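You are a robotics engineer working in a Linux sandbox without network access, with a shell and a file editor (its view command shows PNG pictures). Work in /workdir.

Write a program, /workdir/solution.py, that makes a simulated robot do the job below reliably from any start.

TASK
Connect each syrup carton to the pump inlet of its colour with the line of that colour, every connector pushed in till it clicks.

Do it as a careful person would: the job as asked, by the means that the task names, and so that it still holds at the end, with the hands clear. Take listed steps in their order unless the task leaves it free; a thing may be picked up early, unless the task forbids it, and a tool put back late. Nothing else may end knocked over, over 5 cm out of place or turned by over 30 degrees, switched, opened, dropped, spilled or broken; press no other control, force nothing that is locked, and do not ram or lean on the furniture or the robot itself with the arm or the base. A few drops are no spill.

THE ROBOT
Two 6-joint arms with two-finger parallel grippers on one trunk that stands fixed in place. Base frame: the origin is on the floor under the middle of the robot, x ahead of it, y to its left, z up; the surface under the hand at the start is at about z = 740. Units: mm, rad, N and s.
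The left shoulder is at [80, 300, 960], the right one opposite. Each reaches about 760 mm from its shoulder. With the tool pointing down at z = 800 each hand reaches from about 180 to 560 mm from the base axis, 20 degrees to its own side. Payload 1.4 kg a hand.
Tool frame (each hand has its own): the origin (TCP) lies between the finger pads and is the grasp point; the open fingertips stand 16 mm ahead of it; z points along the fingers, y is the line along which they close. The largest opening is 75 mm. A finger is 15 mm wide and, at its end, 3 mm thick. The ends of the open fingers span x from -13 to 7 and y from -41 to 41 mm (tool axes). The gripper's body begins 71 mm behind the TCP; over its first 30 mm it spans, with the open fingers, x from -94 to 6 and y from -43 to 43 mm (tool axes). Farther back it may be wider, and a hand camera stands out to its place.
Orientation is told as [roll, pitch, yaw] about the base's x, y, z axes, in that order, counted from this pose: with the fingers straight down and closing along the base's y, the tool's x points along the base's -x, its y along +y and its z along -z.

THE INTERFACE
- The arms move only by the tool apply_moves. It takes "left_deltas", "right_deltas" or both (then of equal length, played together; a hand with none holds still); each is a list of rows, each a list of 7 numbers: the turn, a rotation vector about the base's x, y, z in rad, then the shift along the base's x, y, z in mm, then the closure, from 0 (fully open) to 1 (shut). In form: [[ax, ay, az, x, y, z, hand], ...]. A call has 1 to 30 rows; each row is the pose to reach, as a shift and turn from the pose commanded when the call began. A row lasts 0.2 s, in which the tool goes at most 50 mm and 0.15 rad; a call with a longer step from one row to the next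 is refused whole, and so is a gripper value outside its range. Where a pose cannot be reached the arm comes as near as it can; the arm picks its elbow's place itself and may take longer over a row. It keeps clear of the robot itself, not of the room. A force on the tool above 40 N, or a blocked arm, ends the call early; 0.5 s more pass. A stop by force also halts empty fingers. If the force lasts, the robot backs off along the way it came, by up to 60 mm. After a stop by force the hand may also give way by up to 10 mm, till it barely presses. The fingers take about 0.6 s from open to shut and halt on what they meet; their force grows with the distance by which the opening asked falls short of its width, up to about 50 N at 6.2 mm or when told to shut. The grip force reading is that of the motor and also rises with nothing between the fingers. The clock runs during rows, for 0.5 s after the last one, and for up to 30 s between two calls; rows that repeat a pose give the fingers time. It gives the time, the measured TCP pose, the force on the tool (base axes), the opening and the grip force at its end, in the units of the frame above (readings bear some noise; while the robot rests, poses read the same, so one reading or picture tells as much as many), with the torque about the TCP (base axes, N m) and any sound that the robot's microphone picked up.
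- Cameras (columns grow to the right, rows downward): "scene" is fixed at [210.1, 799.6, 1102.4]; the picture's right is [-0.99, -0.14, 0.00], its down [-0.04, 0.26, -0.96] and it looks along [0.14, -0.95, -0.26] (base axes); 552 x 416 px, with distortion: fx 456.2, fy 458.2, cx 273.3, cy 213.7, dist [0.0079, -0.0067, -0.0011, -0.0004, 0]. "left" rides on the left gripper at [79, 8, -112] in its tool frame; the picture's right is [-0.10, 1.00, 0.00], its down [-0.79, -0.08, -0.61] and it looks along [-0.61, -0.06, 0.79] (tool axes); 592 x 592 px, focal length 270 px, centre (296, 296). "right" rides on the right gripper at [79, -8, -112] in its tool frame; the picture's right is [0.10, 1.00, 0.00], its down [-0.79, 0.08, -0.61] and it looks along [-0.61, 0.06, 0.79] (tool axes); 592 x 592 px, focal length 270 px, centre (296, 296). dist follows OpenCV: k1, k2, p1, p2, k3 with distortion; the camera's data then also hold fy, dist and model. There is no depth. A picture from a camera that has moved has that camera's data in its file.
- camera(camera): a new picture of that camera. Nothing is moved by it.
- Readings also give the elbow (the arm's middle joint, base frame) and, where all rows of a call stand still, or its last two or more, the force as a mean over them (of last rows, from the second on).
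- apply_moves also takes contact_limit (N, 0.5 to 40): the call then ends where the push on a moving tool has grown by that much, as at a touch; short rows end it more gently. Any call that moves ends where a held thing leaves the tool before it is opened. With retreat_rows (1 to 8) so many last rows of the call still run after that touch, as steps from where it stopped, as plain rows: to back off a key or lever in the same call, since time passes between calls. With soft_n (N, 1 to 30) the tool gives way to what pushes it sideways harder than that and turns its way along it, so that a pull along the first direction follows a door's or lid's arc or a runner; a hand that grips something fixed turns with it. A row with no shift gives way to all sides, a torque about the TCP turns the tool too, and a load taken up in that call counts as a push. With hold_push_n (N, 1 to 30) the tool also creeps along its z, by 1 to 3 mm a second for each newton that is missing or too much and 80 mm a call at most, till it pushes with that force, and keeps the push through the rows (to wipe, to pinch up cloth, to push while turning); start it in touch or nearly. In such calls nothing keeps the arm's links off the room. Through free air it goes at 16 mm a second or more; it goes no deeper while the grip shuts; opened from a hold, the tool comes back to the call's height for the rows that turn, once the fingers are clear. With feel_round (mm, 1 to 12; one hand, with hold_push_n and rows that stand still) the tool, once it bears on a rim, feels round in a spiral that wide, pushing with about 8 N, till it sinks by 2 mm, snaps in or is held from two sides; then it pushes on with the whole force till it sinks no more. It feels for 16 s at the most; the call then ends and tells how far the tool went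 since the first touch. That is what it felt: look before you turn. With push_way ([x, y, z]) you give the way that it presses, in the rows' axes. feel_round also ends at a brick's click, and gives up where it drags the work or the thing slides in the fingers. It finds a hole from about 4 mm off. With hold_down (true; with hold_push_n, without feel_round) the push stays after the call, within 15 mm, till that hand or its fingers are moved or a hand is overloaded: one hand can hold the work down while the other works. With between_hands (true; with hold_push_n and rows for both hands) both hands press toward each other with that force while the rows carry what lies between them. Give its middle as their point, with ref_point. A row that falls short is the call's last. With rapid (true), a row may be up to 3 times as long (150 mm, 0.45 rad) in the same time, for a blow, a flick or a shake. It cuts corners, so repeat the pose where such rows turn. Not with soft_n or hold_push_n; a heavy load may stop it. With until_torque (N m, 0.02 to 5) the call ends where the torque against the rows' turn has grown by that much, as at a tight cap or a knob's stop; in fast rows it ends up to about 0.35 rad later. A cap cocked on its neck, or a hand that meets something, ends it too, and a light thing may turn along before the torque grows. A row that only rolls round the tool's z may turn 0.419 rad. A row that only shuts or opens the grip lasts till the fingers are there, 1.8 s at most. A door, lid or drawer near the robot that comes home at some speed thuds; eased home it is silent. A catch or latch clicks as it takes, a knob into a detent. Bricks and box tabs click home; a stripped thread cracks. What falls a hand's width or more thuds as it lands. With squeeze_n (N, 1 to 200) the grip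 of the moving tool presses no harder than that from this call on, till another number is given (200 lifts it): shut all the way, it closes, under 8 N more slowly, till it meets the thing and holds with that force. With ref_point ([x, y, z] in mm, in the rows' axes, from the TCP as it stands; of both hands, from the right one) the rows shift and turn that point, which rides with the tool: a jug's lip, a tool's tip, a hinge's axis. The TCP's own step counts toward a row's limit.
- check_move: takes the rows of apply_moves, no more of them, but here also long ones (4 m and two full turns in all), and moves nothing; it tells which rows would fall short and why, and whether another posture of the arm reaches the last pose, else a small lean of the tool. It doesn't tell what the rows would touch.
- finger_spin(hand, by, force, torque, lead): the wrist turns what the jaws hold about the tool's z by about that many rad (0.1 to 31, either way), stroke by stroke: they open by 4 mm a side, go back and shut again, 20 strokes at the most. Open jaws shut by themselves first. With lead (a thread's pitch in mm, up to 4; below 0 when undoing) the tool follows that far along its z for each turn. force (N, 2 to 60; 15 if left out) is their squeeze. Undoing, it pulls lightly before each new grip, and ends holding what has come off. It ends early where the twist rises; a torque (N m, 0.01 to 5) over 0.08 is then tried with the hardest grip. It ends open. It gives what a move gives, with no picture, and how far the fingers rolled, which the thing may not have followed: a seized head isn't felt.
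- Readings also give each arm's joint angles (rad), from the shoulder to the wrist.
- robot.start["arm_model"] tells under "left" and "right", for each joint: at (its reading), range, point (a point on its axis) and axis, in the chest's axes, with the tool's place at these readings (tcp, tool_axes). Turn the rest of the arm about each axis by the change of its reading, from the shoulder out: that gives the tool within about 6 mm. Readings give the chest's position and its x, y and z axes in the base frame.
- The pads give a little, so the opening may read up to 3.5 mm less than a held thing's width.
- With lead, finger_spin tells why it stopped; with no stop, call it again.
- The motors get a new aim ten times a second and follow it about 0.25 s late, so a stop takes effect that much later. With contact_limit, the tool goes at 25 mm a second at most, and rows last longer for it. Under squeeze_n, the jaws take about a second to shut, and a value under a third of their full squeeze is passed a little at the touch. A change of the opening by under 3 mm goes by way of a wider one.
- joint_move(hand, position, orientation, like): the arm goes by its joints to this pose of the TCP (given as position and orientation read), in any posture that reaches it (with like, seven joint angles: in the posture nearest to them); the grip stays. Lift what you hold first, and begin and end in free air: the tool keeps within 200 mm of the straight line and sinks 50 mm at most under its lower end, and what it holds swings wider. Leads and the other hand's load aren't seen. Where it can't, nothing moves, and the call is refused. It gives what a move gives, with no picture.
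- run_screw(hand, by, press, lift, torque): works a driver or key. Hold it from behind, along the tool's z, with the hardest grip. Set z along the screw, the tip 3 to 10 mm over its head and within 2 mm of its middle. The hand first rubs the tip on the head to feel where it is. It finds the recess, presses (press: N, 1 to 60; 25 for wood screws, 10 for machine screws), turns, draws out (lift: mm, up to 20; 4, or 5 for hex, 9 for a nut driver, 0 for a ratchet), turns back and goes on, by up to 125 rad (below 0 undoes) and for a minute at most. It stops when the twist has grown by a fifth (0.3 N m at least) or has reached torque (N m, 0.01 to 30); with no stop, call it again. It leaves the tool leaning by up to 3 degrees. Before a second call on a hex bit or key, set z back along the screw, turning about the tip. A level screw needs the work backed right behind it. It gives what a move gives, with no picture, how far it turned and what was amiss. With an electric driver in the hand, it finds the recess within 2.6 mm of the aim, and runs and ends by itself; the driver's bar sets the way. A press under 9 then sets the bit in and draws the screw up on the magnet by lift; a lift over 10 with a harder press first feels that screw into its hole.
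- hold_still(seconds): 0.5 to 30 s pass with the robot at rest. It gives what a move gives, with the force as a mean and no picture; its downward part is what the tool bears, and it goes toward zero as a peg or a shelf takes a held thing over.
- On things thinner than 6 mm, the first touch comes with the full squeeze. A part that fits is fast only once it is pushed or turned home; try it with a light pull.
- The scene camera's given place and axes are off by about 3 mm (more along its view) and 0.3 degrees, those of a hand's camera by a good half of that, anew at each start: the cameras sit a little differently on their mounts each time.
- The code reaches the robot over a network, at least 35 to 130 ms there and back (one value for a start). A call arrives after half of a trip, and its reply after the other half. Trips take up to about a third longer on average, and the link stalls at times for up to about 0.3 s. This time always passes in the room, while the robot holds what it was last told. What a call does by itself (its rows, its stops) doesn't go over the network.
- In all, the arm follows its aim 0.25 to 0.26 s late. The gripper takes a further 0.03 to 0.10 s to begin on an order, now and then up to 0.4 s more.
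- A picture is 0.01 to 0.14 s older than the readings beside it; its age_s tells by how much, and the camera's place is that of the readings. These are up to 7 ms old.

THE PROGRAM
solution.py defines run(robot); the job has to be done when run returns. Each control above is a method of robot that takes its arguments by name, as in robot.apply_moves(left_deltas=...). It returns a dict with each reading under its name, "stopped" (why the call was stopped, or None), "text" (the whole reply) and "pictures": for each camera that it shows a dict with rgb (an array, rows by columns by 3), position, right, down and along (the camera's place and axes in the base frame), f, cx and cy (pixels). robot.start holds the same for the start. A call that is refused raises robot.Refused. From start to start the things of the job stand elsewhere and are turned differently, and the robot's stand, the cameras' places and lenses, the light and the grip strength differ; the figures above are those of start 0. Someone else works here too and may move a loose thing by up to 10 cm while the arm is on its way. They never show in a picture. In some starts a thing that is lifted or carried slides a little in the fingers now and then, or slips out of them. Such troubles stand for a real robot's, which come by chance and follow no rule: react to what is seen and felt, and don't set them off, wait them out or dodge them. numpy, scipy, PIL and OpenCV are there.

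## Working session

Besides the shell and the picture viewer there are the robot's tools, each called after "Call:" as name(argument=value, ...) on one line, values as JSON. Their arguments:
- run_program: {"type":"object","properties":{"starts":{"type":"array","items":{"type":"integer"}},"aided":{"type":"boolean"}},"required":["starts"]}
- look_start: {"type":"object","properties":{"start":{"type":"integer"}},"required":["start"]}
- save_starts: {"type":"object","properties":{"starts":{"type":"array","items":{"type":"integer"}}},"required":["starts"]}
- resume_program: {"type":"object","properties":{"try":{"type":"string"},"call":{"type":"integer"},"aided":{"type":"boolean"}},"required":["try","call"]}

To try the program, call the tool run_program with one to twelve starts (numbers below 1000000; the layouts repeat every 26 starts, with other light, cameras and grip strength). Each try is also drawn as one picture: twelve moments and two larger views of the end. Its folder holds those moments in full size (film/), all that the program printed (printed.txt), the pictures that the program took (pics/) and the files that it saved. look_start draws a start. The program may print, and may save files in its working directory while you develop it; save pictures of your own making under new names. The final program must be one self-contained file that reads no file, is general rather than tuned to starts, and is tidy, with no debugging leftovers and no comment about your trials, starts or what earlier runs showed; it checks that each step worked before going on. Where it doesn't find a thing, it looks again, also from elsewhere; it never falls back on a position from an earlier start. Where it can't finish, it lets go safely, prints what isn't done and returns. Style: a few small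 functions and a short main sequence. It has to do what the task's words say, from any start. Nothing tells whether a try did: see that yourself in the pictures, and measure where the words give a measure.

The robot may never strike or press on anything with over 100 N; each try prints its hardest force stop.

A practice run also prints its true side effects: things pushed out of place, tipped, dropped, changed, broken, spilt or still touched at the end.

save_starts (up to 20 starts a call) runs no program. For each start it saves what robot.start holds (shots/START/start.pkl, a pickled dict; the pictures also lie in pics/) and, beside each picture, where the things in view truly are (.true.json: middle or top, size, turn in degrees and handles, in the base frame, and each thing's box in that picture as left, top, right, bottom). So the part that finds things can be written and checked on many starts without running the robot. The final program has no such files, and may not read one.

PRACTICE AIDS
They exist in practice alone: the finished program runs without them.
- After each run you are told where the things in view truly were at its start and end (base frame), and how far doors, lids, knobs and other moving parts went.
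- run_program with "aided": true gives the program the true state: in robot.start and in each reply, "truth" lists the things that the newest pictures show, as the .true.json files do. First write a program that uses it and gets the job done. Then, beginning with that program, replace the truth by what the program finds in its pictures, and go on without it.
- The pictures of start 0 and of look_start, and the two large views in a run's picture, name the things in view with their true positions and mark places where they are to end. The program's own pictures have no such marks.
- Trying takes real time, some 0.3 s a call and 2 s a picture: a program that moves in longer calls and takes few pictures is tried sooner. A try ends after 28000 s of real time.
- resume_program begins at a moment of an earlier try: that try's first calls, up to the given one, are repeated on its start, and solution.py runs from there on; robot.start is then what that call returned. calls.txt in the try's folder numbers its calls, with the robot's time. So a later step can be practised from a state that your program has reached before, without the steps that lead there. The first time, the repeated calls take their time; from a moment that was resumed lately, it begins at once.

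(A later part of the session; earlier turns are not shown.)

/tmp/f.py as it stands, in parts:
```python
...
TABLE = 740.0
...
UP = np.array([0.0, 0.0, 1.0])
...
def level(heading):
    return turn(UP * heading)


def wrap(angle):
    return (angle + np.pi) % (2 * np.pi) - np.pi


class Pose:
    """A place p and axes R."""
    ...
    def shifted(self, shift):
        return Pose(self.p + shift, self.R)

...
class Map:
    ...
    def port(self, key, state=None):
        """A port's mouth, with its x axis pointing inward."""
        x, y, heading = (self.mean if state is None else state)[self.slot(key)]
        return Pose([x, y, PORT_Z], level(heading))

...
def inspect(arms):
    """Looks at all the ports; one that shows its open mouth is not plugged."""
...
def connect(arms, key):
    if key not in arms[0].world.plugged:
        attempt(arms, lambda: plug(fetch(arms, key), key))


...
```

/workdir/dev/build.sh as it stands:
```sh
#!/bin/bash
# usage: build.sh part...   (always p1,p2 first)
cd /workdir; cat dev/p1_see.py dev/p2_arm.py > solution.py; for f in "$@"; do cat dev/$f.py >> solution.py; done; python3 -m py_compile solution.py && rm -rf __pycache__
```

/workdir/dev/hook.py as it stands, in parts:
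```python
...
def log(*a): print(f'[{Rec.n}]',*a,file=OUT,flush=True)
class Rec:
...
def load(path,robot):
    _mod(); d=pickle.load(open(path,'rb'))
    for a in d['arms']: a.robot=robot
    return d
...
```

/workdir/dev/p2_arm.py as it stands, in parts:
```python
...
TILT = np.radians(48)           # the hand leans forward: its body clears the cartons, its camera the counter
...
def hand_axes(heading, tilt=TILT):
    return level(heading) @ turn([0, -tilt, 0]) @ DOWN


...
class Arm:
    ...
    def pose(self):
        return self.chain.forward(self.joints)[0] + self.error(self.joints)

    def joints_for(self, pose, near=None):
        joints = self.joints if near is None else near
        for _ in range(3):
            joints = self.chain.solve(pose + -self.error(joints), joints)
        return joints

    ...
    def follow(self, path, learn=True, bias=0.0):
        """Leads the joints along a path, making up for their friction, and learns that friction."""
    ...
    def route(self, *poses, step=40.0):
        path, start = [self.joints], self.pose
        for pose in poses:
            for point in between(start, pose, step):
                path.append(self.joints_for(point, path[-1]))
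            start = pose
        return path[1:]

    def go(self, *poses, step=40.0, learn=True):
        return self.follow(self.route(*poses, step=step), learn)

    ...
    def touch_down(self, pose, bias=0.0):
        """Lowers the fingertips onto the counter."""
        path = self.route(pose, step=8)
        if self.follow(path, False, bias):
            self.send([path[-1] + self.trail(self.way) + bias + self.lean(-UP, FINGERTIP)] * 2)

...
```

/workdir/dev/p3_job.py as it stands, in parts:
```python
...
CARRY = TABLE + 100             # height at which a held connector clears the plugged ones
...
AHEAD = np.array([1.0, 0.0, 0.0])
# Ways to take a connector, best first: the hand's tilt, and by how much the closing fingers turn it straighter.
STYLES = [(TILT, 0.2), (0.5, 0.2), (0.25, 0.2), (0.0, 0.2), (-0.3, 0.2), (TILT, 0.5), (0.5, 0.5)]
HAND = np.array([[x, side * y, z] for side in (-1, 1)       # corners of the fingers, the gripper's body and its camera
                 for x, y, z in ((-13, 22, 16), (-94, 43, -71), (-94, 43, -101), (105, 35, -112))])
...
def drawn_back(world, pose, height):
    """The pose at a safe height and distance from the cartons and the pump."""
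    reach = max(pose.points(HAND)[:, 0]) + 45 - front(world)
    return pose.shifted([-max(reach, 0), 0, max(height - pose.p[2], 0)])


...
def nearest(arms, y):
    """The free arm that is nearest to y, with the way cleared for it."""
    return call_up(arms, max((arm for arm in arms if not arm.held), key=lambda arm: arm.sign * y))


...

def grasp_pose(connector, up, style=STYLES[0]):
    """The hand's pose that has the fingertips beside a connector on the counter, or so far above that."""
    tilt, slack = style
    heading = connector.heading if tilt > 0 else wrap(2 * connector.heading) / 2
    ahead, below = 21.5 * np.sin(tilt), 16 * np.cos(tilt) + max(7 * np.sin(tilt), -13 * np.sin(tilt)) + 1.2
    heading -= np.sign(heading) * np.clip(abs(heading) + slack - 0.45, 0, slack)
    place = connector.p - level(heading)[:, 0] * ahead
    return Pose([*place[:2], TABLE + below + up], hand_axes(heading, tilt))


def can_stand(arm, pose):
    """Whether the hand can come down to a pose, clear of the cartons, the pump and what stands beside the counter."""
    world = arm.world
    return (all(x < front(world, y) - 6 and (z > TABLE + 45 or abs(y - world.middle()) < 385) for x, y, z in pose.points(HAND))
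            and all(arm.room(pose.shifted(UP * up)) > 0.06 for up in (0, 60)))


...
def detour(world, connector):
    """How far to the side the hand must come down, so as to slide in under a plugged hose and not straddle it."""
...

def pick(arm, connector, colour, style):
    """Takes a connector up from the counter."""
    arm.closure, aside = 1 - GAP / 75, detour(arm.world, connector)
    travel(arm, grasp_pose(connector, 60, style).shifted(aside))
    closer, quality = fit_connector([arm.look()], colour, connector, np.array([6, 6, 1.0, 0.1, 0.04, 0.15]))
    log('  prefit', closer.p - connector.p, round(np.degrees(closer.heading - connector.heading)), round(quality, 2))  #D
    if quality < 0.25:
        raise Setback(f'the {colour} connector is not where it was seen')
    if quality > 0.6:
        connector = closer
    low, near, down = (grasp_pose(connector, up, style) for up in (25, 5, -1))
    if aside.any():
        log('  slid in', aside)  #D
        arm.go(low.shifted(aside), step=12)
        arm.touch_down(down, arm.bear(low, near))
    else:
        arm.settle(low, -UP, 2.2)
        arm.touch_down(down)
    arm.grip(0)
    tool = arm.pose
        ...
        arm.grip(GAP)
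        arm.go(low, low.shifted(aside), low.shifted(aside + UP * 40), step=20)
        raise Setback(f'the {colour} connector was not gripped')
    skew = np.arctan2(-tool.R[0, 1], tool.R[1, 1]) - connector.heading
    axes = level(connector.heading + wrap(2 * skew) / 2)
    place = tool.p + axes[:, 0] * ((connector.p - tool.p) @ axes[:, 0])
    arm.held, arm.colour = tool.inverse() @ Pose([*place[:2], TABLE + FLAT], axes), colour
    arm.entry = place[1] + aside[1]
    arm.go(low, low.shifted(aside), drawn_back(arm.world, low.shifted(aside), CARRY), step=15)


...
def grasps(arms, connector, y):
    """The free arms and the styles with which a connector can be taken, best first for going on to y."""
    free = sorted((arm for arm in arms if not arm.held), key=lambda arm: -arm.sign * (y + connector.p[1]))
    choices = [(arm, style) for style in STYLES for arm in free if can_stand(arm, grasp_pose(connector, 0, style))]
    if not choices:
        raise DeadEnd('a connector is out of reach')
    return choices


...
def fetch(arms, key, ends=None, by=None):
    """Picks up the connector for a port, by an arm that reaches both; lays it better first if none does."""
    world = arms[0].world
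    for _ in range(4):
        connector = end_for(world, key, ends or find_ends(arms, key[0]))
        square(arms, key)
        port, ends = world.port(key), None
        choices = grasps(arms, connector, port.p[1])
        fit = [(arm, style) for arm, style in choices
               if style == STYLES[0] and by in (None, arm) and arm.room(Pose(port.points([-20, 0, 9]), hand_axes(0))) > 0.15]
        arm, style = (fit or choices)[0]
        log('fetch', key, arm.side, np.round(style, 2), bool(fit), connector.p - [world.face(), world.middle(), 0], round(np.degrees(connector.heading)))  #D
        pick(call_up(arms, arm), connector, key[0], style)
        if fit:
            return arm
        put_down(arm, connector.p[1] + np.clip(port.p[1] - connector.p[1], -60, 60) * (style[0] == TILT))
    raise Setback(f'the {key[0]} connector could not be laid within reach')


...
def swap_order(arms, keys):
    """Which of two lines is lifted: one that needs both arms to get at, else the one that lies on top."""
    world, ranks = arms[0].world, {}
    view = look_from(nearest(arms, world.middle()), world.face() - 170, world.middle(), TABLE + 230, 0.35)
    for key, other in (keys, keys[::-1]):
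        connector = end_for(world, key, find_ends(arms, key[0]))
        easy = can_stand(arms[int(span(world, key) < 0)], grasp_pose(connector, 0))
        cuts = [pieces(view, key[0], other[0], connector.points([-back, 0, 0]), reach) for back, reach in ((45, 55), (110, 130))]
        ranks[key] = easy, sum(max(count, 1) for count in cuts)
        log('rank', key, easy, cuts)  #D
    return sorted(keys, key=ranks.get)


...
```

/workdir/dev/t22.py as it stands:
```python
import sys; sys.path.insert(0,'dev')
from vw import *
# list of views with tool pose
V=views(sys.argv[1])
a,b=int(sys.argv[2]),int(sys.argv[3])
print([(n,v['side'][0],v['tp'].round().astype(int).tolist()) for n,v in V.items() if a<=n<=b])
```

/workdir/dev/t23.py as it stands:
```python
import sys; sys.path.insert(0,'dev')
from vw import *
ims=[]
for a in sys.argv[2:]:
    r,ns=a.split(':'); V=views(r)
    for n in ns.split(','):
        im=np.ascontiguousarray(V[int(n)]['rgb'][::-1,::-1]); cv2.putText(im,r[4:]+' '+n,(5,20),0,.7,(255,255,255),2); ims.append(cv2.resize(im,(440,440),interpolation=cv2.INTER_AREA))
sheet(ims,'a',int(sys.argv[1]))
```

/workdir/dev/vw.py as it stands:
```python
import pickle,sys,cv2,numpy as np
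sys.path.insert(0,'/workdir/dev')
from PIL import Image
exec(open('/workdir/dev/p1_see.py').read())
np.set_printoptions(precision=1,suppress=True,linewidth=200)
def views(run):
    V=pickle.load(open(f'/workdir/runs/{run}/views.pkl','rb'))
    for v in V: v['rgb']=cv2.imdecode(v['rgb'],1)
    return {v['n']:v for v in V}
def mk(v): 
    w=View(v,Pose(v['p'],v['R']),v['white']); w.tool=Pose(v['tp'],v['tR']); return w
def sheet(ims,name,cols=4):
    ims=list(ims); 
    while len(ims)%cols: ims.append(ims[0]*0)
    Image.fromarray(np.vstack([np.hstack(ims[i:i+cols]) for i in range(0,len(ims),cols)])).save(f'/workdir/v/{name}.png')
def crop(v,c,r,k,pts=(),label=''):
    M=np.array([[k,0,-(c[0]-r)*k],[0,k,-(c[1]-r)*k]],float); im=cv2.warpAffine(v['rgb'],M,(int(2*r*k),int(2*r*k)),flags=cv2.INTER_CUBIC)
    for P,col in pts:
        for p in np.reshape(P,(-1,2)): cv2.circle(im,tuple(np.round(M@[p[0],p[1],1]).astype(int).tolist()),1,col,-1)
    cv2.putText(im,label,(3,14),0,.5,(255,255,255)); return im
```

```bash
cd /workdir; cp dev/p2_arm.py dev/p2_025.py; cp dev/p3_job.py dev/p3_025.py; grep -cE "MISS" runs/025_*/dev.txt | tr '\n' ' '; echo; grep -E "EARLY|RESEAT|SETBACK|force on the tool" runs/025_*/dev.txt | cut -c1-130; grep -E "\] aside|fetch \('(red|yellow)', 'pump'\)|bear|shut|slid" runs/025_start103/dev.txt | cut -c1-110 | tail -60
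```

```text
runs/025_start103/dev.txt:1 runs/025_start79/dev.txt:1 runs/025_start80/dev.txt:1 runs/025_start84/dev.txt:2 runs/025_start85/dev.txt:0 runs/025_start86/dev.txt:1 runs/025_start87/dev.txt:2 runs/025_start88/dev.txt:0 runs/025_start90/dev.txt:1 runs/025_start93/dev.txt:1 runs/025_start97/dev.txt:0 runs/025_start98/dev.txt:0 
runs/025_start103/dev.txt:[103]   >> apply_moves stopped in row 5 (right hand): the force on the tool passed its limit at 40 N (th
runs/025_start103/dev.txt:[282] SETBACK the red connector was not gripped
runs/025_start103/dev.txt:[303] SETBACK the red connector was not gripped
runs/025_start103/dev.txt:[324] SETBACK the red connector was not gripped
runs/025_start79/dev.txt:[18]   >> apply_moves stopped in row 6 (left hand): the force on the tool passed its limit at 40 N (the r
runs/025_start84/dev.txt:[37]   >> apply_moves stopped in row 5 (right hand): the force on the tool passed its limit at 40 N (the 
runs/025_start85/dev.txt:[121] SETBACK the green line is caught
runs/025_start86/dev.txt:[18]   >> apply_moves stopped in row 13 (left hand): the force on the tool passed its limit at 40 N (the 
runs/025_start88/dev.txt:[31]   >> apply_moves stopped in row 12 (right hand): the force on the tool passed its limit at 40 N (the
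runs/025_start88/dev.txt:[214] EARLY -10.115203281298442
runs/025_start90/dev.txt:[61] RESEAT 13.14972511008872 [0.3 1.6 0.3 0.  0.2 0.1] t=88 p=[ 497.  -307.4  797.9] F=[-7.1 -1.5  3.3] 
runs/025_start93/dev.txt:[37]   >> apply_moves stopped in row 5 (right hand): the force on the tool passed its limit at 40 N (the 
runs/025_start93/dev.txt:[182]   >> apply_moves stopped in row 5 (right hand): the force on the tool passed its limit at 40 N (the
runs/025_start97/dev.txt:[18]   >> apply_moves stopped in row 14 (left hand): the force on the tool passed its limit at 40 N (the 
runs/025_start97/dev.txt:[24]   >> apply_moves stopped in row 5 (left hand): the force on the tool passed its limit at 40 N (the r
[29]   shut [-1.3 -1.4 -1.6  0.2 -0.1 -0.3] t=39 p=[ 432.3 -338.8  755.5] F=[-3.2  2.9  6.1] op=15.6
[59]   shut [ 2.7 -1.6  1.5 -0.3 -0.3  0.1] t=82 p=[411.7 204.7 758.6] F=[-2.8  1.   6. ] op=15.4
[104]   shut [-5.2  1.5  1.3  0.2  0.8  0.4] t=147 p=[ 337.1 -201.4  758.4] F=[-2.  0. -1.] op=15.4
[121]   shut [ 0.8 -1.4 -0.5 -0.6 -0.1  0. ] t=173 p=[ 439.1 -143.7  756.6] F=[-0.7  1.1  3.6] op=15.6
[125] aside ('yellow', 'carton') [ -67.1 -147.9] 37
[132]   shut [-1.2  3.1  0.9  0.3  0.1  0.6] t=192 p=[ 458.  -219.8  758. ] F=[-5.2 -0.4  6.9] op=15.6
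[147]   shut [-1.1 -0.1  1.3  0.2 -0.2  0.2] t=214 p=[429.4   7.3 758.4] F=[-1.1 -0.2  5.8] op=15.5
[173]   shut [ 0.1  1.3  1.   0.6 -0.2 -0.1] t=255 p=[449.7   7.3 758.1] F=[-6.2 -4.7  5.3] op=15.5
[198] aside ('red', 'carton') [-28.8 185.8] -5
[205]   shut [-0.2  0.1 -1.1  0.   0.1  0.3] t=307 p=[495.  116.5 756. ] F=[-4.9  3.5  4.6] op=15.5
[224]   shut [-0.   0.6 -1.7  0.1 -0.1  0.2] t=338 p=[436.9  19.4 755.4] F=[-0.7  1.   5.6] op=15.4
[247]   shut [ 1.4 -0.6  0.8 -0.2 -0.8 -0.1] t=374 p=[441.8 -33.5 757.9] F=[-1.   2.1  5.3] op=15.5
[269] fetch ('red', 'pump') left [0.8 0.2] True [-44.9 190.5 748.4] -5
[271]   slid in [ 0.  49.2  0. ]
[273]    bear [ 1.  17.   0.1  2.4  0.   2.5] [-6.7  6.7  4.4]
[274]    bear [ 0.5 13.9 -1.1  2.   0.2  2.1] [-6.7  7.9  5.2]
[275]    bear [ 1.2 12.9 -0.7  1.9  0.   2. ] [-6.   9.7  5.4]
[276]    bear [ 1.  11.2 -0.6  1.7  0.   1.7] [-5.3  9.5  4.3]
[277]    bear [ 4.2  6.7  9.9  1.  -1.   1.4] [-9.4 13.  13.3]
[280]   shut [ 8.1  0.6 13.6 -0.1 -2.2  0.9] t=420 p=[484.9 123.1 770.7] F=[-7.8  3.7 10.5] op=0.0
[290] fetch ('red', 'pump') left [0.8 0.2] True [-38.5 186.4 748.4] -19
[292]   slid in [ 0.  53.4  0. ]
[294]    bear [ 2.3 17.3  0.5  2.2 -0.1  2.6] [-5.8  7.6  5.3]
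[295]    bear [ 2.3 14.5  0.9  2.1 -0.2  2.3] [-7.5 10.   6.5]
[296]    bear [ 2.5 13.   0.   1.9 -0.2  2.2] [-7.9 10.8  8.3]
[297]    bear [ 2.5 11.7 -0.3  1.8 -0.2  2. ] [-9.1 12.7  8.6]
[298]    bear [ 3.3 10.7 13.7  1.5 -1.1  2. ] [-10.8  14.6  20.3]
[301]   shut [ 6.5  0.7 13.6  0.1 -2.2  1.1] t=445 p=[487.1 120.2 770.7] F=[-12.1   6.   14.3] op=0.0
[311] fetch ('red', 'pump') left [0.8 0.2] True [-45.1 187.  748.3] -11
[313]   slid in [ 0.  52.8  0. ]
[315]    bear [ 1.8 14.1  2.9  2.3 -0.1  2.2] [-7.2  7.5  4.7]
[316]    bear [ 2.6 12.3  0.9  1.9 -0.2  2. ] [-7.1  8.   7.8]
[317]    bear [ 2.3 10.9  0.4  1.7 -0.2  1.9] [-7.   9.4  7.5]
[318]    bear [ 2.1  9.6  0.2  1.6 -0.3  1.7] [-7.   9.6  9.5]
[319]    bear [ 3.2  6.5 11.5  0.9 -1.6  1.4] [-11.1  12.1  18.9]
[322]   shut [ 2.6 -3.9 15.3 -0.2 -1.7  0.1] t=470 p=[481.7 117.1 772.4] F=[-16.2   6.2  17. ] op=0.0
[332] fetch ('red', 'pump') left [0.8 0.2] True [-44.8 187.8 748.3] -11
[334]   slid in [ 0.  52.1  0. ]
[336]    bear [ 2.6 13.8  3.5  1.8 -0.2  2.4] [-8.   7.2  5.3]
[337]    bear [ 2.5 12.3  2.3  1.7 -0.3  2.2] [-7.7  7.4  7.7]
[338]    bear [ 2.6  9.9  2.3  1.5 -0.5  1.9] [-6.3  9.3  7.5]
[339]    bear [ 2.6  9.6  1.1  1.4 -0.5  1.9] [-8.1 10.2  9.5]
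[340]    bear [ 4.7  4.6  8.4  0.9 -1.3  1.3] [-7.2 10.1 12.7]
[341]    bear [ 6.4 -2.1  3.4 -0.7 -1.9  0.3] [-2.4  8.   9.8]
[342]    bear [-14.8 -34.9  -4.1  -4.6   2.1  -6.8] [ 0.4  0.4 -0.1]
[343]    bear [-12.2 -29.3  -4.3  -4.6   2.1  -6.1] [-2.  -3.5  0.1]
[346]   shut [-2.5 -7.7 -1.6 -2.5  1.  -2.6] t=498 p=[476.9 113.8 755.5] F=[-2.3 -0.8  5.1] op=15.4
[365] fetch ('yellow', 'pump') right [0.8 0.2] True [ -68.4 -220.2  748.1] 15
[367]   slid in [  0.  -19.4   0. ]
[369]    bear [-0.9 -0.3 -0.3  0.7  0.1 -0.6] [ 1.  -1.8  4.5]
[370]    bear [ 0.5 -0.4  0.9  0.1 -0.3 -0.1] [-5.1 -1.2  4.8]
[373]   shut [ 2.3  0.1  2.  -0.2 -0.5  0.1] t=540 p=[ 458.7 -292.7  759.1] F=[-4.  -1.9  5. ] op=15.5
[406]   slid in [ 0.  14.7  0. ]
[408]    bear [ 3.4  0.4  3.9 -0.4 -0.6  0.5] [-6.9  5.3  1.7]
[409]    bear [ 1.7 -0.1  2.8 -0.2 -0.1 -0.2] [0.4 0.  2.7]
[410]    bear [-1.9  2.5 -2.7  0.4  0.4  0.1] [ 1.7 -0.4  3.4]
[411]    bear [ 1.4  0.1  0.2 -0.1 -0.1  0.1] [-3.9  3.3  1.4]
[412]    bear [-1.7  1.1 -1.4  0.2  0.2  0. ] [1.4 0.2 4.3]
[415]   shut [ 1.  -1.7 -1.3 -0.1 -0.2 -0.1] t=596 p=[498.3  57.4 755.8] F=[-4.5  4.3  4.9] op=15.5
```

```bash
cd /workdir && grep -B2 -A2 "force on the tool" runs/025_start84/dev.txt runs/025_start93/dev.txt runs/025_start97/dev.txt runs/025_start88/dev.txt | cut -c15-150; python3 - <<'E'
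import pickle
L=pickle.load(open('runs/025_start84/log.pkl','rb'))
print(L[37][3]['text'][:900]); print([[round(x,1) for x in r[3:6]] for r in L[37][2]['right_deltas']])
E
grep -h "shut" runs/025_*/dev.txt | python3 -c "
import sys,re,numpy as np
a=np.array([[float(x) for x in re.findall(r'-?\d+\.?\d*',l.split('shut')[1].split(']')[0])] for l in sys.stdin]); print(len(a)); print(np.percentile(a[:,:3],[0,2,10,50,90,98,100],axis=0).T.round(1))"
```

```text
84/dev.txt-[35]    settle [ 2.  -3.   2.1  0.1 -0.6 -0.8]
84/dev.txt-[36]    settle [ 0.7 -0.3  1.7 -0.4 -0.2 -0.2]
84/dev.txt:[37]   >> apply_moves stopped in row 5 (right hand): the force on the tool passed its limit at 40 N (the readings are from af
84/dev.txt-[38]   shut [-2.3  0.1  1.3 -0.1  0.4 -0.2] t=59 p=[ 447.8 -280.3  758.4] F=[-0.1 -0.3  1.5] op=15.3
84/dev.txt-[40]    carry [-1.2  2.  -2.3] [ 449.  -340.2  839.3]

93/dev.txt-[35]    settle [ 2.1 -1.   1.9  0.1 -0.5 -0.7]
93/dev.txt-[36]    settle [-1.9 -0.  -0.6 -0.2  0.1 -0. ]
93/dev.txt:[37]   >> apply_moves stopped in row 5 (right hand): the force on the tool passed its limit at 40 N (the readings are from af
93/dev.txt-[38]   shut [-1.4  0.2  1.8  0.2  0.6 -0.1] t=60 p=[ 361.2 -297.6  758.9] F=[-0.2 -0.7 -1.2] op=15.6
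93/dev.txt-[40]    carry [-1.1  2.   1.1] [ 408.  -346.9  840.4]

93/dev.txt-[180]    settle [ 2.5  1.1  1.   0.  -0.7 -0. ]
93/dev.txt-[181]    settle [ 0.8  1.2 -0.7 -0.2 -0.3  0.1]
93/dev.txt:[182]   >> apply_moves stopped in row 5 (right hand): the force on the tool passed its limit at 40 N (the readings are from a
93/dev.txt-[183]   shut [-2.   0.6  2.6  0.2  0.5  0.2] t=303 p=[ 361.6 -222.4  759.7] F=[-0.1 -0.9  0.6] op=15.4
93/dev.txt-[191]   found orange [([445.0, -104.0], 3, 0.97), ([429.0, -9.0], 13, 0.94)]

97/dev.txt-[14] ports [('redp', [481.0, -93.0], 0, 5), ('orap', [481.0, -206.0], 0, 5), ('yelp', [481.0, -150.0], 0, 6), ('grep', [481.0
97/dev.txt:[18]   >> apply_moves stopped in row 14 (left hand): the force on the tool passed its limit at 40 N (the readings are from af
97/dev.txt-[18]   squared [-2.3  1.5 15.4 -0.5 -2.8  3. ] t=27 p=[458.  184.3 820.4] F=[-2.2 -2.   2.1] op=55.9
97/dev.txt-[21] square ('red', 'carton') [-27.1 176.7] 5.0 -> [ -1.9 183.6] 2.3 [([551.0, 189.0, 820.0], 2.0)]
97/dev.txt:[24]   >> apply_moves stopped in row 5 (left hand): the force on the tool passed its limit at 40 N (the readings are from aft
97/dev.txt-[24]   squared [-1.5 -2.6  6.1 -0.5 -1.3  4. ] t=36 p=[460.4  51.4 811.1] F=[-1.  -1.9  0.9] op=55.9
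97/dev.txt-[27] square ('green', 'carton') [-6.9 49.6] 3.7 -> [-2.3 52.4] 3.2 [([550.0, 58.0, 820.0], 3.0)]

88/dev.txt-[25]   squared [ 5.9 -0.2 21.8  0.4 -3.8 -2.3] t=43 p=[528.3 -93.8 826.8] F=[-19.6  -3.7   6.6] op=56.1
88/dev.txt-[28] square ('orange', 'carton') [-21.3 -91.1] -2.1 -> [ -0.7 -94.2] -1.6 [([601.0, -94.0, 820.0], -2.0)]
88/dev.txt:[31]   >> apply_moves stopped in row 12 (right hand): the force on the tool passed its limit at 40 N (the readings are from a
88/dev.txt-[31]   squared [ 8.1 -0.5 25.6  0.7 -4.9 -0.5] t=53 p=[ 530.8 -215.8  830.6] F=[-3.  -0.9  1.2] op=55.9
88/dev.txt-[34] square ('yellow', 'carton') [ -17.  -215.7] 0.3 -> [   0.7 -215.3] 0.1 [([603.0, -212.0, 820.0], 0.0)]
t: 58.0
left_position: [308.4, 406.2, 998.6]
left_orientation: [-0.006, -0.313, 0.017]
left_contact_force: [0.2, 0.0, -0.6]
left_ft_torque: [-0.01, -0.01, 0.04]
left_opening: 55.9
left_finger_force: 0.0
left_joint angles: [-0.421, -0.117, 0.0, 1.852, 1.119, 1.445, -0.386]
left_elbow: [50.0, 295.9, 1221.8]
right_position: [449.8, -281.5, 759.7]
right_orientation: [0.026, -0.849, 0.124]
right_contact_force: [-1.6, -0.5, 3.1]
right_ft_torque: [0.08, 0.11, 0.07]
right_opening: 35.9
right_finger_force: 0.0
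right_joint angles: [0.007, 0.525, 0.0, 2.501, -0.728, 1.457, -0.077]
right_elbow: [212.1, -299.0, 1188.0]
right joints allow a turn about the tool's z of: [2.094, -1.92]
chest position: [-0.2, -0.0, 960.0]
chest axes: [[1.0, 0.0, 0.0002], [0.0, 1.0, 0.0], [-0.0002, 0.0, 1.0]]
stops so far: 1, the hardest at 40 N
stopped in row 5 (right hand): the force on the tool passed its limit at 40 N 
[[-0.5, 2.5, -6.2], [-1.3, 3.9, -13.1], [-1.9, 3.7, -20.1], [-1.3, 3.5, -26.5], [-1.3, 3.5, -26.5]]
138
[[-5.2 -3.4 -1.9 -0.4  3.4  5.1  8.1]
 [-7.7 -4.  -1.8  0.2  2.   3.4  4.2]
 [-4.  -3.4 -2.2 -0.8  2.   6.2 15.3]]
```

```bash
cd /workdir && python3 - <<'E'
p=open('dev/p2_arm.py').read()
a="""        path = self.route(pose, step=8)
        if self.follow(path, False, bias):"""
assert a in p
p=p.replace(a,"""        path = self.route(pose.shifted(5 * UP), step=7)[:-1] + [self.joints_for(pose.shifted(up * UP)) for up in (5, 3, 1.5, 0)]
        if self.follow(path, False, bias):""")
open('dev/p2_arm.py','w').write(p)

p=open('dev/p3_job.py').read()
def rep(a,b):
    global p
    assert p.count(a)==1,(a,p.count(a)); p=p.replace(a,b)
rep("""# Ways to take a connector, best first: the hand's tilt, and by how much the closing fingers turn it straighter.
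STYLES = [(TILT, 0.2), (0.5, 0.2), (0.25, 0.2), (0.0, 0.2), (-0.3, 0.2), (TILT, 0.5), (0.5, 0.5)]
""","")
a=p.index("def grasp_pose"); b=p.index("def can_stand")
p=p[:a]+'''def grasp_pose(connector, up, stance=None):
    """The hand's pose that has the fingertips beside a connector on the counter, or so far above that."""
    heading, tilt = stance or (connector.heading, TILT)
    ahead, below = 21.5 * np.sin(tilt), 16 * np.cos(tilt) + max(7 * np.sin(tilt), -13 * np.sin(tilt)) + 1.2
    place = connector.p - level(heading)[:, 0] * ahead
    return Pose([*place[:2], TABLE + below + up], hand_axes(heading, tilt))


'''+p[b:]
rep('''def pick(arm, connector, colour, style):''','''def stances(world, connector):
    """Headings and tilts of the hand for taking a connector, best first; the closing fingers turn it to the hand."""
    aside, own = detour(world, connector)[1], connector.heading
    wish, slack = np.clip(np.clip(own, -0.25, 0.25) - aside / 120, -0.45, 0.45), 0.2 + abs(aside) / 250
    usual, straight, either = own + np.clip(wish - own, -slack, slack), own - np.clip(own, -0.5, 0.5), wrap(2 * own) / 2
    return [(usual, TILT), (usual, 0.5), (usual, 0.25), (either, 0.0), (either, -0.3), (straight, TILT), (straight, 0.5)]


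def pick(arm, connector, colour, stance):''')
rep("""    low, near, down = (grasp_pose(connector, up, style) for up in (25, 5, -1))
""","""    low, lifted, near, down = (grasp_pose(connector, up, stance) for up in (24, 14, 5, -1))
""")
rep("arm.go(low, low.shifted(aside), drawn_back(arm.world, low.shifted(aside), CARRY), step=15)","arm.go(lifted, low.shifted(aside), drawn_back(arm.world, low.shifted(aside), CARRY), step=15)")
rep("the free arms and the styles".replace("the free","The free"),"The free arms and the stances")
rep("""    choices = [(arm, style) for style in STYLES for arm in free if can_stand(arm, grasp_pose(connector, 0, style))]
""","""    choices = [(arm, stance) for stance in stances(arms[0].world, connector) for arm in free
               if can_stand(arm, grasp_pose(connector, 0, stance))]
""")
rep("style == STYLES[0] and","stance[1] == TILT and")
rep("(style[0] == TILT)","(stance[1] == TILT)")
rep("grasp_pose(connector, 0))\n        cuts","grasp_pose(connector, 0, stances(world, connector)[0]))\n        cuts")
p=p.replace("np.round(style, 2)","np.degrees(stance).round()").replace("style","stance")
open('dev/p3_job.py','w').write(p)
E
grep -n "stance" dev/p3_job.py | cut -c1-150; dev/build.sh hook p3_job tail; grep -n "saved\|PLUGGED" runs/025_start103/dev.txt | cut -c1-70; cat dev/e30.py
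```

```text
31:    """The pose at a safe height and distance from the cartons and the pump."""
158:def grasp_pose(connector, up, stance=None):
160:    heading, tilt = stance or (connector.heading, TILT)
195:def stances(world, connector):
203:def pick(arm, connector, colour, stance):
206:    travel(arm, grasp_pose(connector, 60, stance).shifted(aside))
213:    low, lifted, near, down = (grasp_pose(connector, up, stance) for up in (24, 14, 5, -1))
223:    log('  shut', dg(tool - grasp_pose(connector, 0, stance)), state(arm))  #D
256:    """The free arms and the stances with which a connector can be taken, best first for going on to y."""
258:    choices = [(arm, stance) for stance in stances(arms[0].world, connector) for arm in free
259:               if can_stand(arm, grasp_pose(connector, 0, stance))]
278:        fit = [(arm, stance) for arm, stance in choices
279:               if stance[1] == TILT and by in (None, arm) and arm.room(Pose(port.points([-20, 0, 9]), hand_axes(0))) > 0.15]
280:        arm, stance = (fit or choices)[0]
281:        log('fetch', key, arm.side, np.degrees(stance).round(), bool(fit), connector.p - [world.face(), world.middle(), 0], round(np.degrees(conne
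282:        pick(call_up(arms, arm), connector, key[0], stance)
285:        put_down(arm, connector.p[1] + np.clip(port.p[1] - connector.p[1], -60, 60) * (stance[1] == TILT))
476:            if isinstance(setback, DeadEnd):
517:        arm, stance = grasps(arms, connector, y)[0]
518:        pick(call_up(arms, arm), connector, key[0], stance)
538:        easy = can_stand(arms[int(span(world, key) < 0)], grasp_pose(connector, 0, stances(world, connector)[0]))
28:[48] PLUGGED ('yellow', 'carton') True 68.7 [([519.0, -376.0, 789.0
57:[82] PLUGGED ('red', 'carton') True 116.6 [([519.0, 226.0, 790.0], 
58:[82] saved s1
105:[164] PLUGGED ('orange', 'carton') True 243.3 [([518.0, -252.0, 79
125:[188] PLUGGED ('orange', 'pump') True 279.4 [([518.0, -252.0, 790.
151:[238] PLUGGED ('green', 'carton') True 360.1 [([518.0, 115.0, 790.
167:[260] PLUGGED ('green', 'pump') True 395.2 [([518.0, 115.0, 790.0]
168:[260] saved s2
241:[362] PLUGGED ('red', 'pump') True 524.2 [([519.0, 224.0, 790.0], 
268:[395] PLUGGED ('yellow', 'pump') True 573.3 [([519.0, -375.0, 790.
309:[447] PLUGGED ('green', 'carton') True 645.4 [([518.0, 110.0, 790.

def run(robot):
    robot=Rec(robot)
    import glob
    t=robot.start['t']
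    for path in glob.glob('/workdir/runs/022_start*/s1.pkl'):
        d=load(path,robot)
        if abs(d['arms'][0].reply['t']-t)<1.5 and np.abs(np.array(d['arms'][0].reply['left_position'])-robot.start['left_position']).max()<2: break
    arms=d['arms']; world=arms[0].world; log(path)
    def B(col):
        t=[c for c in robot.truth if c['name']==col+' connector']; t.sort(key=lambda c:c['centre'][2])
        return (np.array(t[0]['centre'])-[world.face(),world.middle(),740]).round().tolist(),t[0]['yaw']-90
    for col in ('red','yellow'):
      key=(col,'carton'); y,out=world.port(key).p[1],np.sign(span(world,key))
      for over,inb,back,head in ((0,50,80,0),(1,50,80,0),(1,40,110,-20),(1,40,55,-20),(1,30,130,-30),(1,40,60,10),(0,40,110,0)):
        try:
            c=end_for(world,far_end(key),find_ends(arms,col))
            arm,tilt=grasps(arms,c,y)[0]
            pick(call_up(arms,arm),c,col,tilt)
            tool=Pose([world.face()-back,y-out*inb,TABLE+FLAT],level(out*np.radians(head)))@arm.held.inverse()
            if over: arm.go(Pose([world.face()-100,y+out*35,CARRY],hand_axes(0)),step=25)
            arm.go(tool.shifted(UP*70),tool.shifted(UP*20),step=25); touch_down(arm,tool); b0=B(col)
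            let_go(arm); arm.look(); b1=B(col); robot.hold_still(seconds=10)
            log('RES',col,(over,295-inb,back,head),b0,b1,B(col))
        except Setback as e:
            log('RES fail',e)
            for a in arms:
                if a.held: release(a)
```

```bash
cd /workdir && cat > dev/e31.py <<'E'

def run(robot):
    robot=Rec(robot)
    import glob
    t=robot.start['t']
    for path in glob.glob('/workdir/runs/025_start*/s2.pkl'):
        d=load(path,robot)
        if abs(d['arms'][0].reply['t']-t)<3 and np.abs(np.array(d['arms'][0].reply['left_position'])-robot.start['left_position']).max()<2: break
    arms=d['arms']; world=arms[0].world; log(path)
    for col in ('red','yellow'): connect(arms,(col,'pump'))
    inspect(arms); print(len(world.plugged))
E
dev/build.sh hook p3_job e31 tail; grep -n "saved s2" runs/025_start103/dev.txt
```

```text
168:[260] saved s2
```

Call:
resume_program(try="025_start103", call=260, aided=true)

```text
start 103: the program ran to its end; ended at 563 s after 117 calls; force stops 1, the hardest at 40 N; side effects: none; picture: runs/026_start103/film.png
truly, at the start (base frame, mm): red syrup line middle [304.0, 210.0, 745.0]; red connector middle [419.0, 201.0, 748.0], turned 64.0 degrees; red connector middle [378.0, 125.0, 749.0], turned 64.0 degrees; green syrup line middle [301.0, -155.0, 746.0]; green connector middle [389.0, -74.0, 748.0], turned 114.0 degrees; green connector middle [409.0, -157.0, 748.0], turned 113.0 degrees; orange syrup line middle [365.0, 86.0, 744.0]; orange connector middle [443.0, 3.0, 748.0], turned 64.0 degrees; orange connector middle [479.0, 79.0, 748.0], turned 65.0 degrees; yellow syrup line middle [355.0, -260.0, 746.0]; yellow connector middle [440.0, -341.0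, 748.0], turned 63.0 degrees; yellow connector middle [456.0, -276.0, 749.0], turned 58.0 degrees; napkin caddy middle [467.0, 432.0, 758.0], turned -90.0 degrees; cranberry syrup carton middle [602.0, 225.0, 820.0], turned -90.0 degrees; orange syrup carton middle [602.0, -253.0, 820.0], turned -90.0 degrees; lime syrup carton middle [602.0, 113.0, 820.0], turned -90.0 degrees
truly, at the end (base frame, mm): red syrup line middle [431.0, 89.0, 779.0]; red connector middle [519.0, 224.0, 790.0], turned 93.0 degrees; red connector middle [518.0, -41.0, 790.0], turned 89.0 degrees; green syrup line middle [414.0, 57.0, 766.0]; green connector middle [515.0, 110.0, 789.0], turned 92.0 degrees; green connector middle [518.0, 14.0, 790.0], turned 90.0 degrees; orange syrup line middle [414.0, -202.0, 770.0]; orange connector middle [518.0, -253.0, 790.0], turned 89.0 degrees; orange connector middle [518.0, -154.0, 790.0], turned 90.0 degrees; yellow syrup line middle [434.0, -236.0, 781.0]; yellow connector middle [519.0, -375.0, 790.0], turned 86.0 degrees; yellow connector middle [518.0, -98.0, 790.0], turned 92.0 degrees; lime syrup carton middle [602.0, 112.0, 820.0], turned -89.0 degrees; cranberry syrup carton middle [603.0, 225.0, 820.0], turned -90.0 degrees; valve sleeve middle [322.0, -572.0, 760.0], turned 90.0 degrees; valve piston middle [427.0, -572.0, 768.0], turned 90.0 degrees
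the red connector was not gripped
the red connector was not gripped
8
```

```bash
cd /workdir && cut -c1-150 runs/026_start103/dev.txt | grep -vE "settle|push|carry|at face" | head -60; python3 dev/t22.py 026_start103 0 12
```

```text
[0] /workdir/runs/025_start103/s2.pkl
[3]   found red []
[5]   found red [([493.0, 121.0], -5, 0.91)]
[7]   found red []
[9]   found red []
[9] fetch ('red', 'pump') left [-26.  48.] True [-44.5 190.2 748.3] -5
[11]   prefit [ 1.3 -2.4 -0.5] -5 0.98
[11]   slid in [ 0.  49.5  0. ]
[13]    bear [ 0.1 17.4 -2.   2.1  0.7  2.3] [-9.2  8.   5. ]
[14]    bear [-0.7 13.4 -3.1  1.6  0.8  2.1] [-7.9  8.5  6.3]
[15]    bear [-0.3 11.4 -3.6  1.4  0.6  1.9] [-8.6  9.8  6.3]
[16]    bear [ 0.1  5.7 -1.8  1.1  0.2  1.1] [-8.4  9.6  3.6]
[17]    bear [ 2.8  1.2  7.7  0.1 -0.7  0.4] [-8.6 10.  13.3]
[20]   shut [ 1.  -1.7 10.5 -1.2 -0.3 -0.6] t=421 p=[481.1 123.6 767.6] F=[-11.9   4.7  17.9] op=11.8
[22] SETBACK the red connector was not gripped
[24]   found red [([493.0, 121.0], -11, 0.79)]
[24] fetch ('red', 'pump') left [-26.  48.] True [-44.8 190.4 748.4] -11
[26]   prefit [ 2.1  1.  -0.9] -1 1.0
[26]   slid in [ 0.  49.4  0. ]
[28]    bear [ 1.5  9.2  1.6  0.7 -0.   1.6] [-6.9  5.2  4.8]
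[29]    bear [1.6 7.1 0.4 0.5 0.1 1.4] [-8.   4.9  5.4]
[30]    bear [ 1.6  5.7  0.7  0.9 -0.2  0.7] [-6.6  6.6  5.9]
[31]    bear [ 2.   4.9  1.   0.7 -0.4  0.7] [-5.9  8.1  5. ]
[32]    bear [ 5.2  1.4 11.4 -0.2 -1.2  0.6] [-8.9  8.8 15.3]
[35]   shut [ 7.4 -2.   9.1 -1.2 -2.4 -0. ] t=441 p=[488.  126.8 766.3] F=[-2.1  1.6  6.1] op=0.0
[37] SETBACK the red connector was not gripped
[39]   found red [([509.0, 161.0], 12, 0.96)]
[39] fetch ('red', 'pump') left [ 7. 48.] True [-28.6 230.2 748.2] 12
[41]   prefit [ 3.8 -0.1 -0.2] 2 0.7
[41]   slid in [0.  9.6 0. ]
[43]    bear [-1.2  1.1 -1.4 -0.2  0.1  0.4] [-5.6  4.9  2.5]
[44]    bear [ 2.1  0.1  0.5 -0.2 -0.4  0.2] [-5.4  2.5  3.3]
[47]   shut [ 0.7  2.  -1.9  0.5 -0.2  0.3] t=456 p=[497.8 160.4 755.2] F=[-3.   0.8  7.3] op=15.6
[53]   held [-0.  -2.1 -2.  -0.   0.5  0. ] 0.82 ['yelp', 'redp']
[57]   hole [0.  0.7 0.2] [537.7 -41.4 790. ] -0.0
[63] MISS ('red', 'pump') [([519.0, 224.0, 790.0], 3.0, 91), ([506.0, -43.0, 792.0], -1.0, 90)]
[67]   held [ 0.   0.1 -0.   0.   0.   0. ] 0.85 ['yelp', 'redp']
[70]   hole [0.  0.2 0. ] [537.7 -41.5 790. ] -0.0
[77]   >> apply_moves None ['heard: snap']
[80] PLUGGED ('red', 'pump') True 508.1 [([519.0, 224.0, 790.0], 3.0, 91), ([518.0, -41.0, 790.0], -1.0, 90)]
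[83]   found yellow [([470.0, -290.0], 15, 0.93)]
[83] fetch ('yellow', 'pump') right [23. 48.] True [ -67.9 -220.3  748.1] 15
[85]   prefit [ 0.6 -1.1  0.1] 3 0.82
[85]   slid in [  0. -19.   0.]
[87]    bear [ 1.3  1.1  1.   1.  -0.3 -0.4] [ 2.4 -1.7 -0.5]
[88]    bear [-0.2  0.4  0.7  0.4 -0.2  0.1] [-0.7 -1.8  5.1]
[91]   shut [ 1.4  1.4  0.4  0.5 -0.5  0.5] t=524 p=[ 457.2 -295.9  757.5] F=[-4.  -0.9  5. ] op=15.7
[97]   held [-0.  -1.2 -0.6  0.   0.5 -0. ] 0.61 ['yelp']
[101]   hole [-0.  -0.5  0. ] [538.1 -97.8 790. ] -0.0
[107]   >> apply_moves None ['heard: snap']
[110] PLUGGED ('yellow', 'pump') True 553.6 [([519.0, -375.0, 790.0], -4.0, 90), ([518.0, -98.0, 790.0], 2.0, 90)]
[(3, 'l', [408, 152, 891]), (5, 'l', [344, 62, 891]), (7, 'l', [441, 147, 892]), (9, 'l', [437, 73, 891]), (11, 'l', [476, 175, 814])]
```

```bash
cd /workdir && python3 - <<'E'
import pickle
L=pickle.load(open('runs/026_start103/log.pkl','rb'))
last=None
for n,name,kw,r in L:
    t=[(x['centre'],x['yaw']-90,x['tilt']) for x in r.get('truth') or [] if x['name']=='green connector' and x['centre'][1]>60]
    if t and t!=last: print(n,name,t, [l for l in r['text'].split('\n') if 'heard' in l]); last=t
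E
python3 dev/t23.py 2 026_start103:11,26; ls runs/026_start103/film
```

```text
0 start [([518.0, 115.0, 790.0], 0.0, 90)] []
13 apply_moves [([517.0, 113.0, 789.0], 4.0, 93)] []
14 apply_moves [([517.0, 113.0, 789.0], 6.0, 94)] []
15 apply_moves [([517.0, 112.0, 789.0], 7.0, 94)] []
16 apply_moves [([517.0, 107.0, 789.0], 9.0, 93)] []
17 apply_moves [([517.0, 107.0, 787.0], 10.0, 97)] []
18 apply_moves [([517.0, 107.0, 787.0], 8.0, 99)] []
19 apply_moves [([517.0, 108.0, 787.0], 7.0, 100)] []
20 apply_moves [([517.0, 108.0, 787.0], 7.0, 99)] []
21 apply_moves [([517.0, 108.0, 786.0], 7.0, 100)] []
22 apply_moves [([516.0, 109.0, 789.0], 3.0, 92)] []
28 apply_moves [([516.0, 109.0, 789.0], 4.0, 93)] []
29 apply_moves [([516.0, 108.0, 788.0], 5.0, 94)] []
30 apply_moves [([516.0, 108.0, 788.0], 6.0, 94)] []
31 apply_moves [([516.0, 108.0, 788.0], 7.0, 94)] []
32 apply_moves [([517.0, 107.0, 787.0], 8.0, 99)] []
33 apply_moves [([517.0, 108.0, 786.0], 6.0, 100)] []
34 apply_moves [([516.0, 108.0, 786.0], 5.0, 101)] []
35 apply_moves [([516.0, 109.0, 789.0], 2.0, 93)] []
36 apply_moves [([516.0, 108.0, 789.0], 7.0, 93)] []
37 apply_moves [([515.0, 109.0, 790.0], 4.0, 90)] []
45 apply_moves [([515.0, 109.0, 789.0], 3.0, 92)] []
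48 apply_moves [([515.0, 110.0, 789.0], 2.0, 91)] []
00_0s.png
01_26s.png
02_55s.png
03_80s.png
04_105s.png
05_135s.png
06_180s.png
07_226s.png
08_279s.png
09_349s.png
10_459s.png
11_563s.png
```

View /workdir/v/a.png

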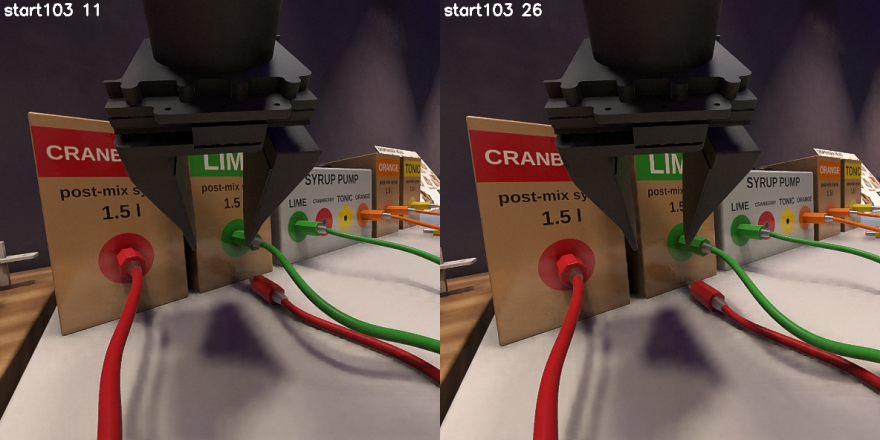

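```bash
cd /workdir && cat > dev/t30.py <<'E'
# final depth of each carton connector relative to its carton (home = -14)
import sys,glob,pickle,numpy as np
N={'cranberry':'red','lime':'green','orange':'orange','tonic':'yellow'}
for run in sys.argv[1:]:
  for d in sorted(glob.glob(f'runs/{run}_*')):
    L=pickle.load(open(d+'/log.pkl','rb')); out={}
    for n,name,kw,r in L:
        T=r.get('truth') or []
        for k,c in N.items():
            box=[t for t in T if t['name']==k+' syrup carton']
            if not box: continue
            b=box[0]; a=np.radians(b['yaw']+90); ax=np.array([np.cos(a),np.sin(a),0]); port=np.array(b['centre'])-70*ax
            for t in T:
                if t['name']==c+' connector' and abs(t['centre'][2]-790)<5 and abs(t['centre'][1]-port[1])<8 and (np.array(t['centre'])-port)@ax>-24:
                    out.setdefault(c,[]).append((np.array(t['centre'])-port)@ax)
    print(d[5:],{c:(round(float(np.max(v)),1),round(float(v[-1]),1)) for c,v in out.items()})
E
python3 dev/t30.py 022 024 025 026; grep -h RES runs/023_start33/dev.txt | cut -c1-170
```

```text
022_start27 {'yellow': (-14.0, -14.0), 'red': (-15.0, -15.0), 'green': (-14.0, -14.0), 'orange': (-14.0, -14.0)}
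022_start28 {'yellow': (-14.0, -14.0), 'red': (-14.0, -14.0), 'orange': (-13.0, -14.0), 'green': (-14.0, -15.0)}
022_start32 {'yellow': (-14.0, -14.0), 'red': (-14.0, -14.0), 'green': (-14.0, -15.3), 'orange': (-14.0, -15.0)}
022_start33 {'yellow': (-14.0, -14.0), 'red': (-15.0, -15.0), 'orange': (-14.0, -15.0), 'green': (-14.0, -15.0)}
022_start34 {'yellow': (-14.0, -14.0), 'red': (-15.0, -15.0), 'orange': (-14.0, -14.0), 'green': (-15.0, -16.0)}
022_start35 {'yellow': (-14.0, -14.0), 'red': (-14.0, -14.0), 'orange': (-13.0, -14.0), 'green': (-14.0, -15.0)}
022_start36 {'yellow': (-14.0, -14.0), 'red': (-14.0, -15.0), 'green': (-14.0, -14.0), 'orange': (-14.0, -14.0)}
022_start38 {'yellow': (-14.0, -14.0), 'red': (-14.0, -14.0), 'green': (-13.1, -14.0), 'orange': (-14.0, -15.0)}
022_start41 {'yellow': (-13.0, -14.0), 'red': (-14.0, -14.0), 'green': (-14.0, -14.0), 'orange': (-14.0, -14.0)}
022_start45 {'yellow': (-13.0, -14.0), 'red': (-14.0, -14.0), 'orange': (-14.0, -15.0), 'green': (-14.0, -14.0)}
022_start46 {'yellow': (-13.0, -14.0), 'red': (-13.0, -13.0), 'green': (-14.0, -15.0), 'orange': (-14.0, -14.0)}
022_start51 {'yellow': (-14.0, -14.0), 'red': (-14.0, -14.0), 'green': (-14.0, -14.0), 'orange': (-14.0, -19.0)}
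024_start53 {'yellow': (-14.0, -14.0), 'red': (-14.0, -14.0), 'green': (-14.0, -15.0), 'orange': (-14.0, -14.0)}
024_start54 {'yellow': (-14.0, -15.0), 'red': (-14.0, -14.0), 'orange': (-14.0, -14.0), 'green': (-14.0, -15.0)}
024_start58 {'yellow': (-14.0, -14.0), 'green': (-14.0, -14.0), 'orange': (-14.0, -15.0)}
024_start59 {'yellow': (-13.0, -13.0), 'red': (-14.0, -14.0), 'green': (-14.0, -14.0), 'orange': (-14.0, -14.0)}
024_start60 {'yellow': (-14.0, -14.0), 'red': (-14.0, -14.0), 'orange': (-14.0, -14.0), 'green': (-14.0, -14.0)}
024_start61 {'yellow': (-15.0, -15.0), 'red': (-14.0, -14.0), 'orange': (-14.0, -15.0), 'green': (-14.0, -15.0)}
024_start62 {'yellow': (-14.0, -14.0), 'green': (-14.0, -14.0), 'orange': (-14.0, -14.0), 'red': (-14.0, -14.0)}
024_start64 {'yellow': (-14.0, -14.0), 'red': (-14.0, -14.0), 'green': (-14.0, -14.0), 'orange': (-14.0, -15.0)}
024_start67 {'yellow': (-14.0, -14.0), 'red': (-14.0, -14.0), 'green': (-14.0, -14.0), 'orange': (-13.0, -14.0)}
024_start71 {'yellow': (-14.0, -14.0), 'red': (-15.0, -15.0), 'orange': (-14.0, -14.0), 'green': (-14.0, -14.0)}
024_start72 {'yellow': (-14.0, -14.0), 'red': (-14.0, -14.0), 'orange': (-14.0, -15.0), 'green': (-14.0, -14.0)}
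024_start77 {'yellow': (-14.0, -14.0), 'red': (-14.0, -14.0), 'orange': (-14.0, -14.0), 'green': (-14.0, -14.0)}
025_start103 {'yellow': (-14.0, -14.0), 'red': (-14.0, -14.0), 'orange': (-14.0, -14.0), 'green': (-13.0, -14.0)}
025_start79 {'yellow': (-14.0, -14.0), 'red': (-14.0, -14.0), 'green': (-14.0, -14.0), 'orange': (-14.0, -15.0)}
025_start80 {'yellow': (-14.0, -14.0), 'red': (-14.0, -14.0), 'orange': (-13.0, -14.0), 'green': (-14.0, -15.0)}
025_start84 {'yellow': (-14.0, -14.0), 'red': (-14.0, -14.0), 'green': (-14.0, -14.0), 'orange': (-14.0, -15.0)}
025_start85 {'yellow': (-13.0, -14.0), 'red': (-14.0, -14.0), 'green': (-14.0, -14.0), 'orange': (-13.0, -14.0)}
025_start86 {'yellow': (-14.0, -14.0), 'red': (-14.0, -14.0), 'orange': (-13.0, -14.0), 'green': (-14.0, -15.0)}
025_start87 {'yellow': (-14.0, -14.0), 'red': (-14.0, -14.0), 'orange': (-14.0, -15.0), 'green': (-14.0, -15.0)}
025_start88 {'yellow': (-14.0, -14.0), 'red': (-13.0, -13.0), 'green': (-14.0, -14.0), 'orange': (-14.0, -14.0)}
025_start90 {'yellow': (-15.0, -15.0), 'red': (-14.0, -14.0), 'green': (-14.0, -14.0), 'orange': (-14.0, -15.0)}
025_start93 {'yellow': (-13.0, -14.0), 'red': (-15.0, -15.0), 'green': (-14.0, -14.0), 'orange': (-13.0, -14.0)}
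025_start97 {'yellow': (-14.0, -14.0), 'red': (-14.0, -14.0), 'orange': (-13.0, -13.0), 'green': (-14.0, -14.0)}
025_start98 {'yellow': (-15.0, -15.0), 'red': (-14.0, -14.0), 'orange': (-14.0, -14.0), 'green': (-14.0, -15.0)}
026_start103 {'red': (-14.0, -14.0), 'green': (-13.0, -17.0), 'orange': (-14.0, -14.0), 'yellow': (-14.0, -14.0)}
[16] RES red (0, 245, 80, 0) ([-65.0, 248.0, 9.0], -1.0) ([-36.0, 203.0, 9.0], -15.0) ([-36.0, 201.0, 8.0], -15.0)
[34] RES red (1, 245, 80, 0) ([-65.0, 246.0, 8.0], -1.0) ([-38.0, 204.0, 8.0], -15.0) ([-38.0, 204.0, 8.0], -14.0)
[51] RES red (1, 255, 110, -20) ([-92.0, 255.0, 10.0], -20.0) ([-59.0, 173.0, 8.0], -30.0) ([-59.0, 173.0, 8.0], -30.0)
[69] RES red (1, 255, 55, -20) ([-38.0, 256.0, 9.0], -20.0) ([-21.0, 231.0, 8.0], -1.0) ([-21.0, 231.0, 8.0], -1.0)
[87] RES red (1, 265, 130, -30) ([-113.0, 265.0, 9.0], -30.0) ([-73.0, 159.0, 8.0], -39.0) ([-73.0, 159.0, 8.0], -39.0)
[105] RES red (1, 255, 60, 10) ([-43.0, 255.0, 8.0], 10.0) ([-21.0, 203.0, 8.0], -11.0) ([-21.0, 203.0, 8.0], -11.0)
[121] RES red (0, 255, 110, 0) ([-91.0, 256.0, 9.0], 0.0) ([-44.0, 178.0, 9.0], -24.0) ([-44.0, 178.0, 9.0], -24.0)
[138] RES yellow (0, 245, 80, 0) ([-69.0, -242.0, 10.0], 2.0) ([-70.0, -214.0, 10.0], 22.0) ([-70.0, -214.0, 10.0], 22.0)
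[156] RES yellow (1, 245, 80, 0) ([-67.0, -243.0, 11.0], 3.0) ([-65.0, -233.0, 9.0], 12.0) ([-65.0, -233.0, 9.0], 12.0)
[174] RES yellow (1, 255, 110, -20) ([-94.0, -251.0, 15.0], 20.0) ([-87.0, -236.0, 9.0], 28.0) ([-87.0, -236.0, 9.0], 28.0)
[184] RES fail the yellow connector was not gripped
[204] RES yellow (1, 265, 130, -30) ([-108.0, -263.0, 19.0], 30.0) ([-143.0, -217.0, 8.0], 63.0) ([-143.0, -217.0, 8.0], 63.0)
[221] RES yellow (1, 255, 60, 10) ([-42.0, -250.0, 19.0], -9.0) ([-38.0, -243.0, 12.0], -2.0) ([-38.0, -243.0, 12.0], -2.0)
[238] RES yellow (0, 255, 110, 0) ([-92.0, -254.0, 19.0], -1.0) ([-60.0, -239.0, 10.0], 9.0) ([-60.0, -239.0, 10.0], 9.0)
```

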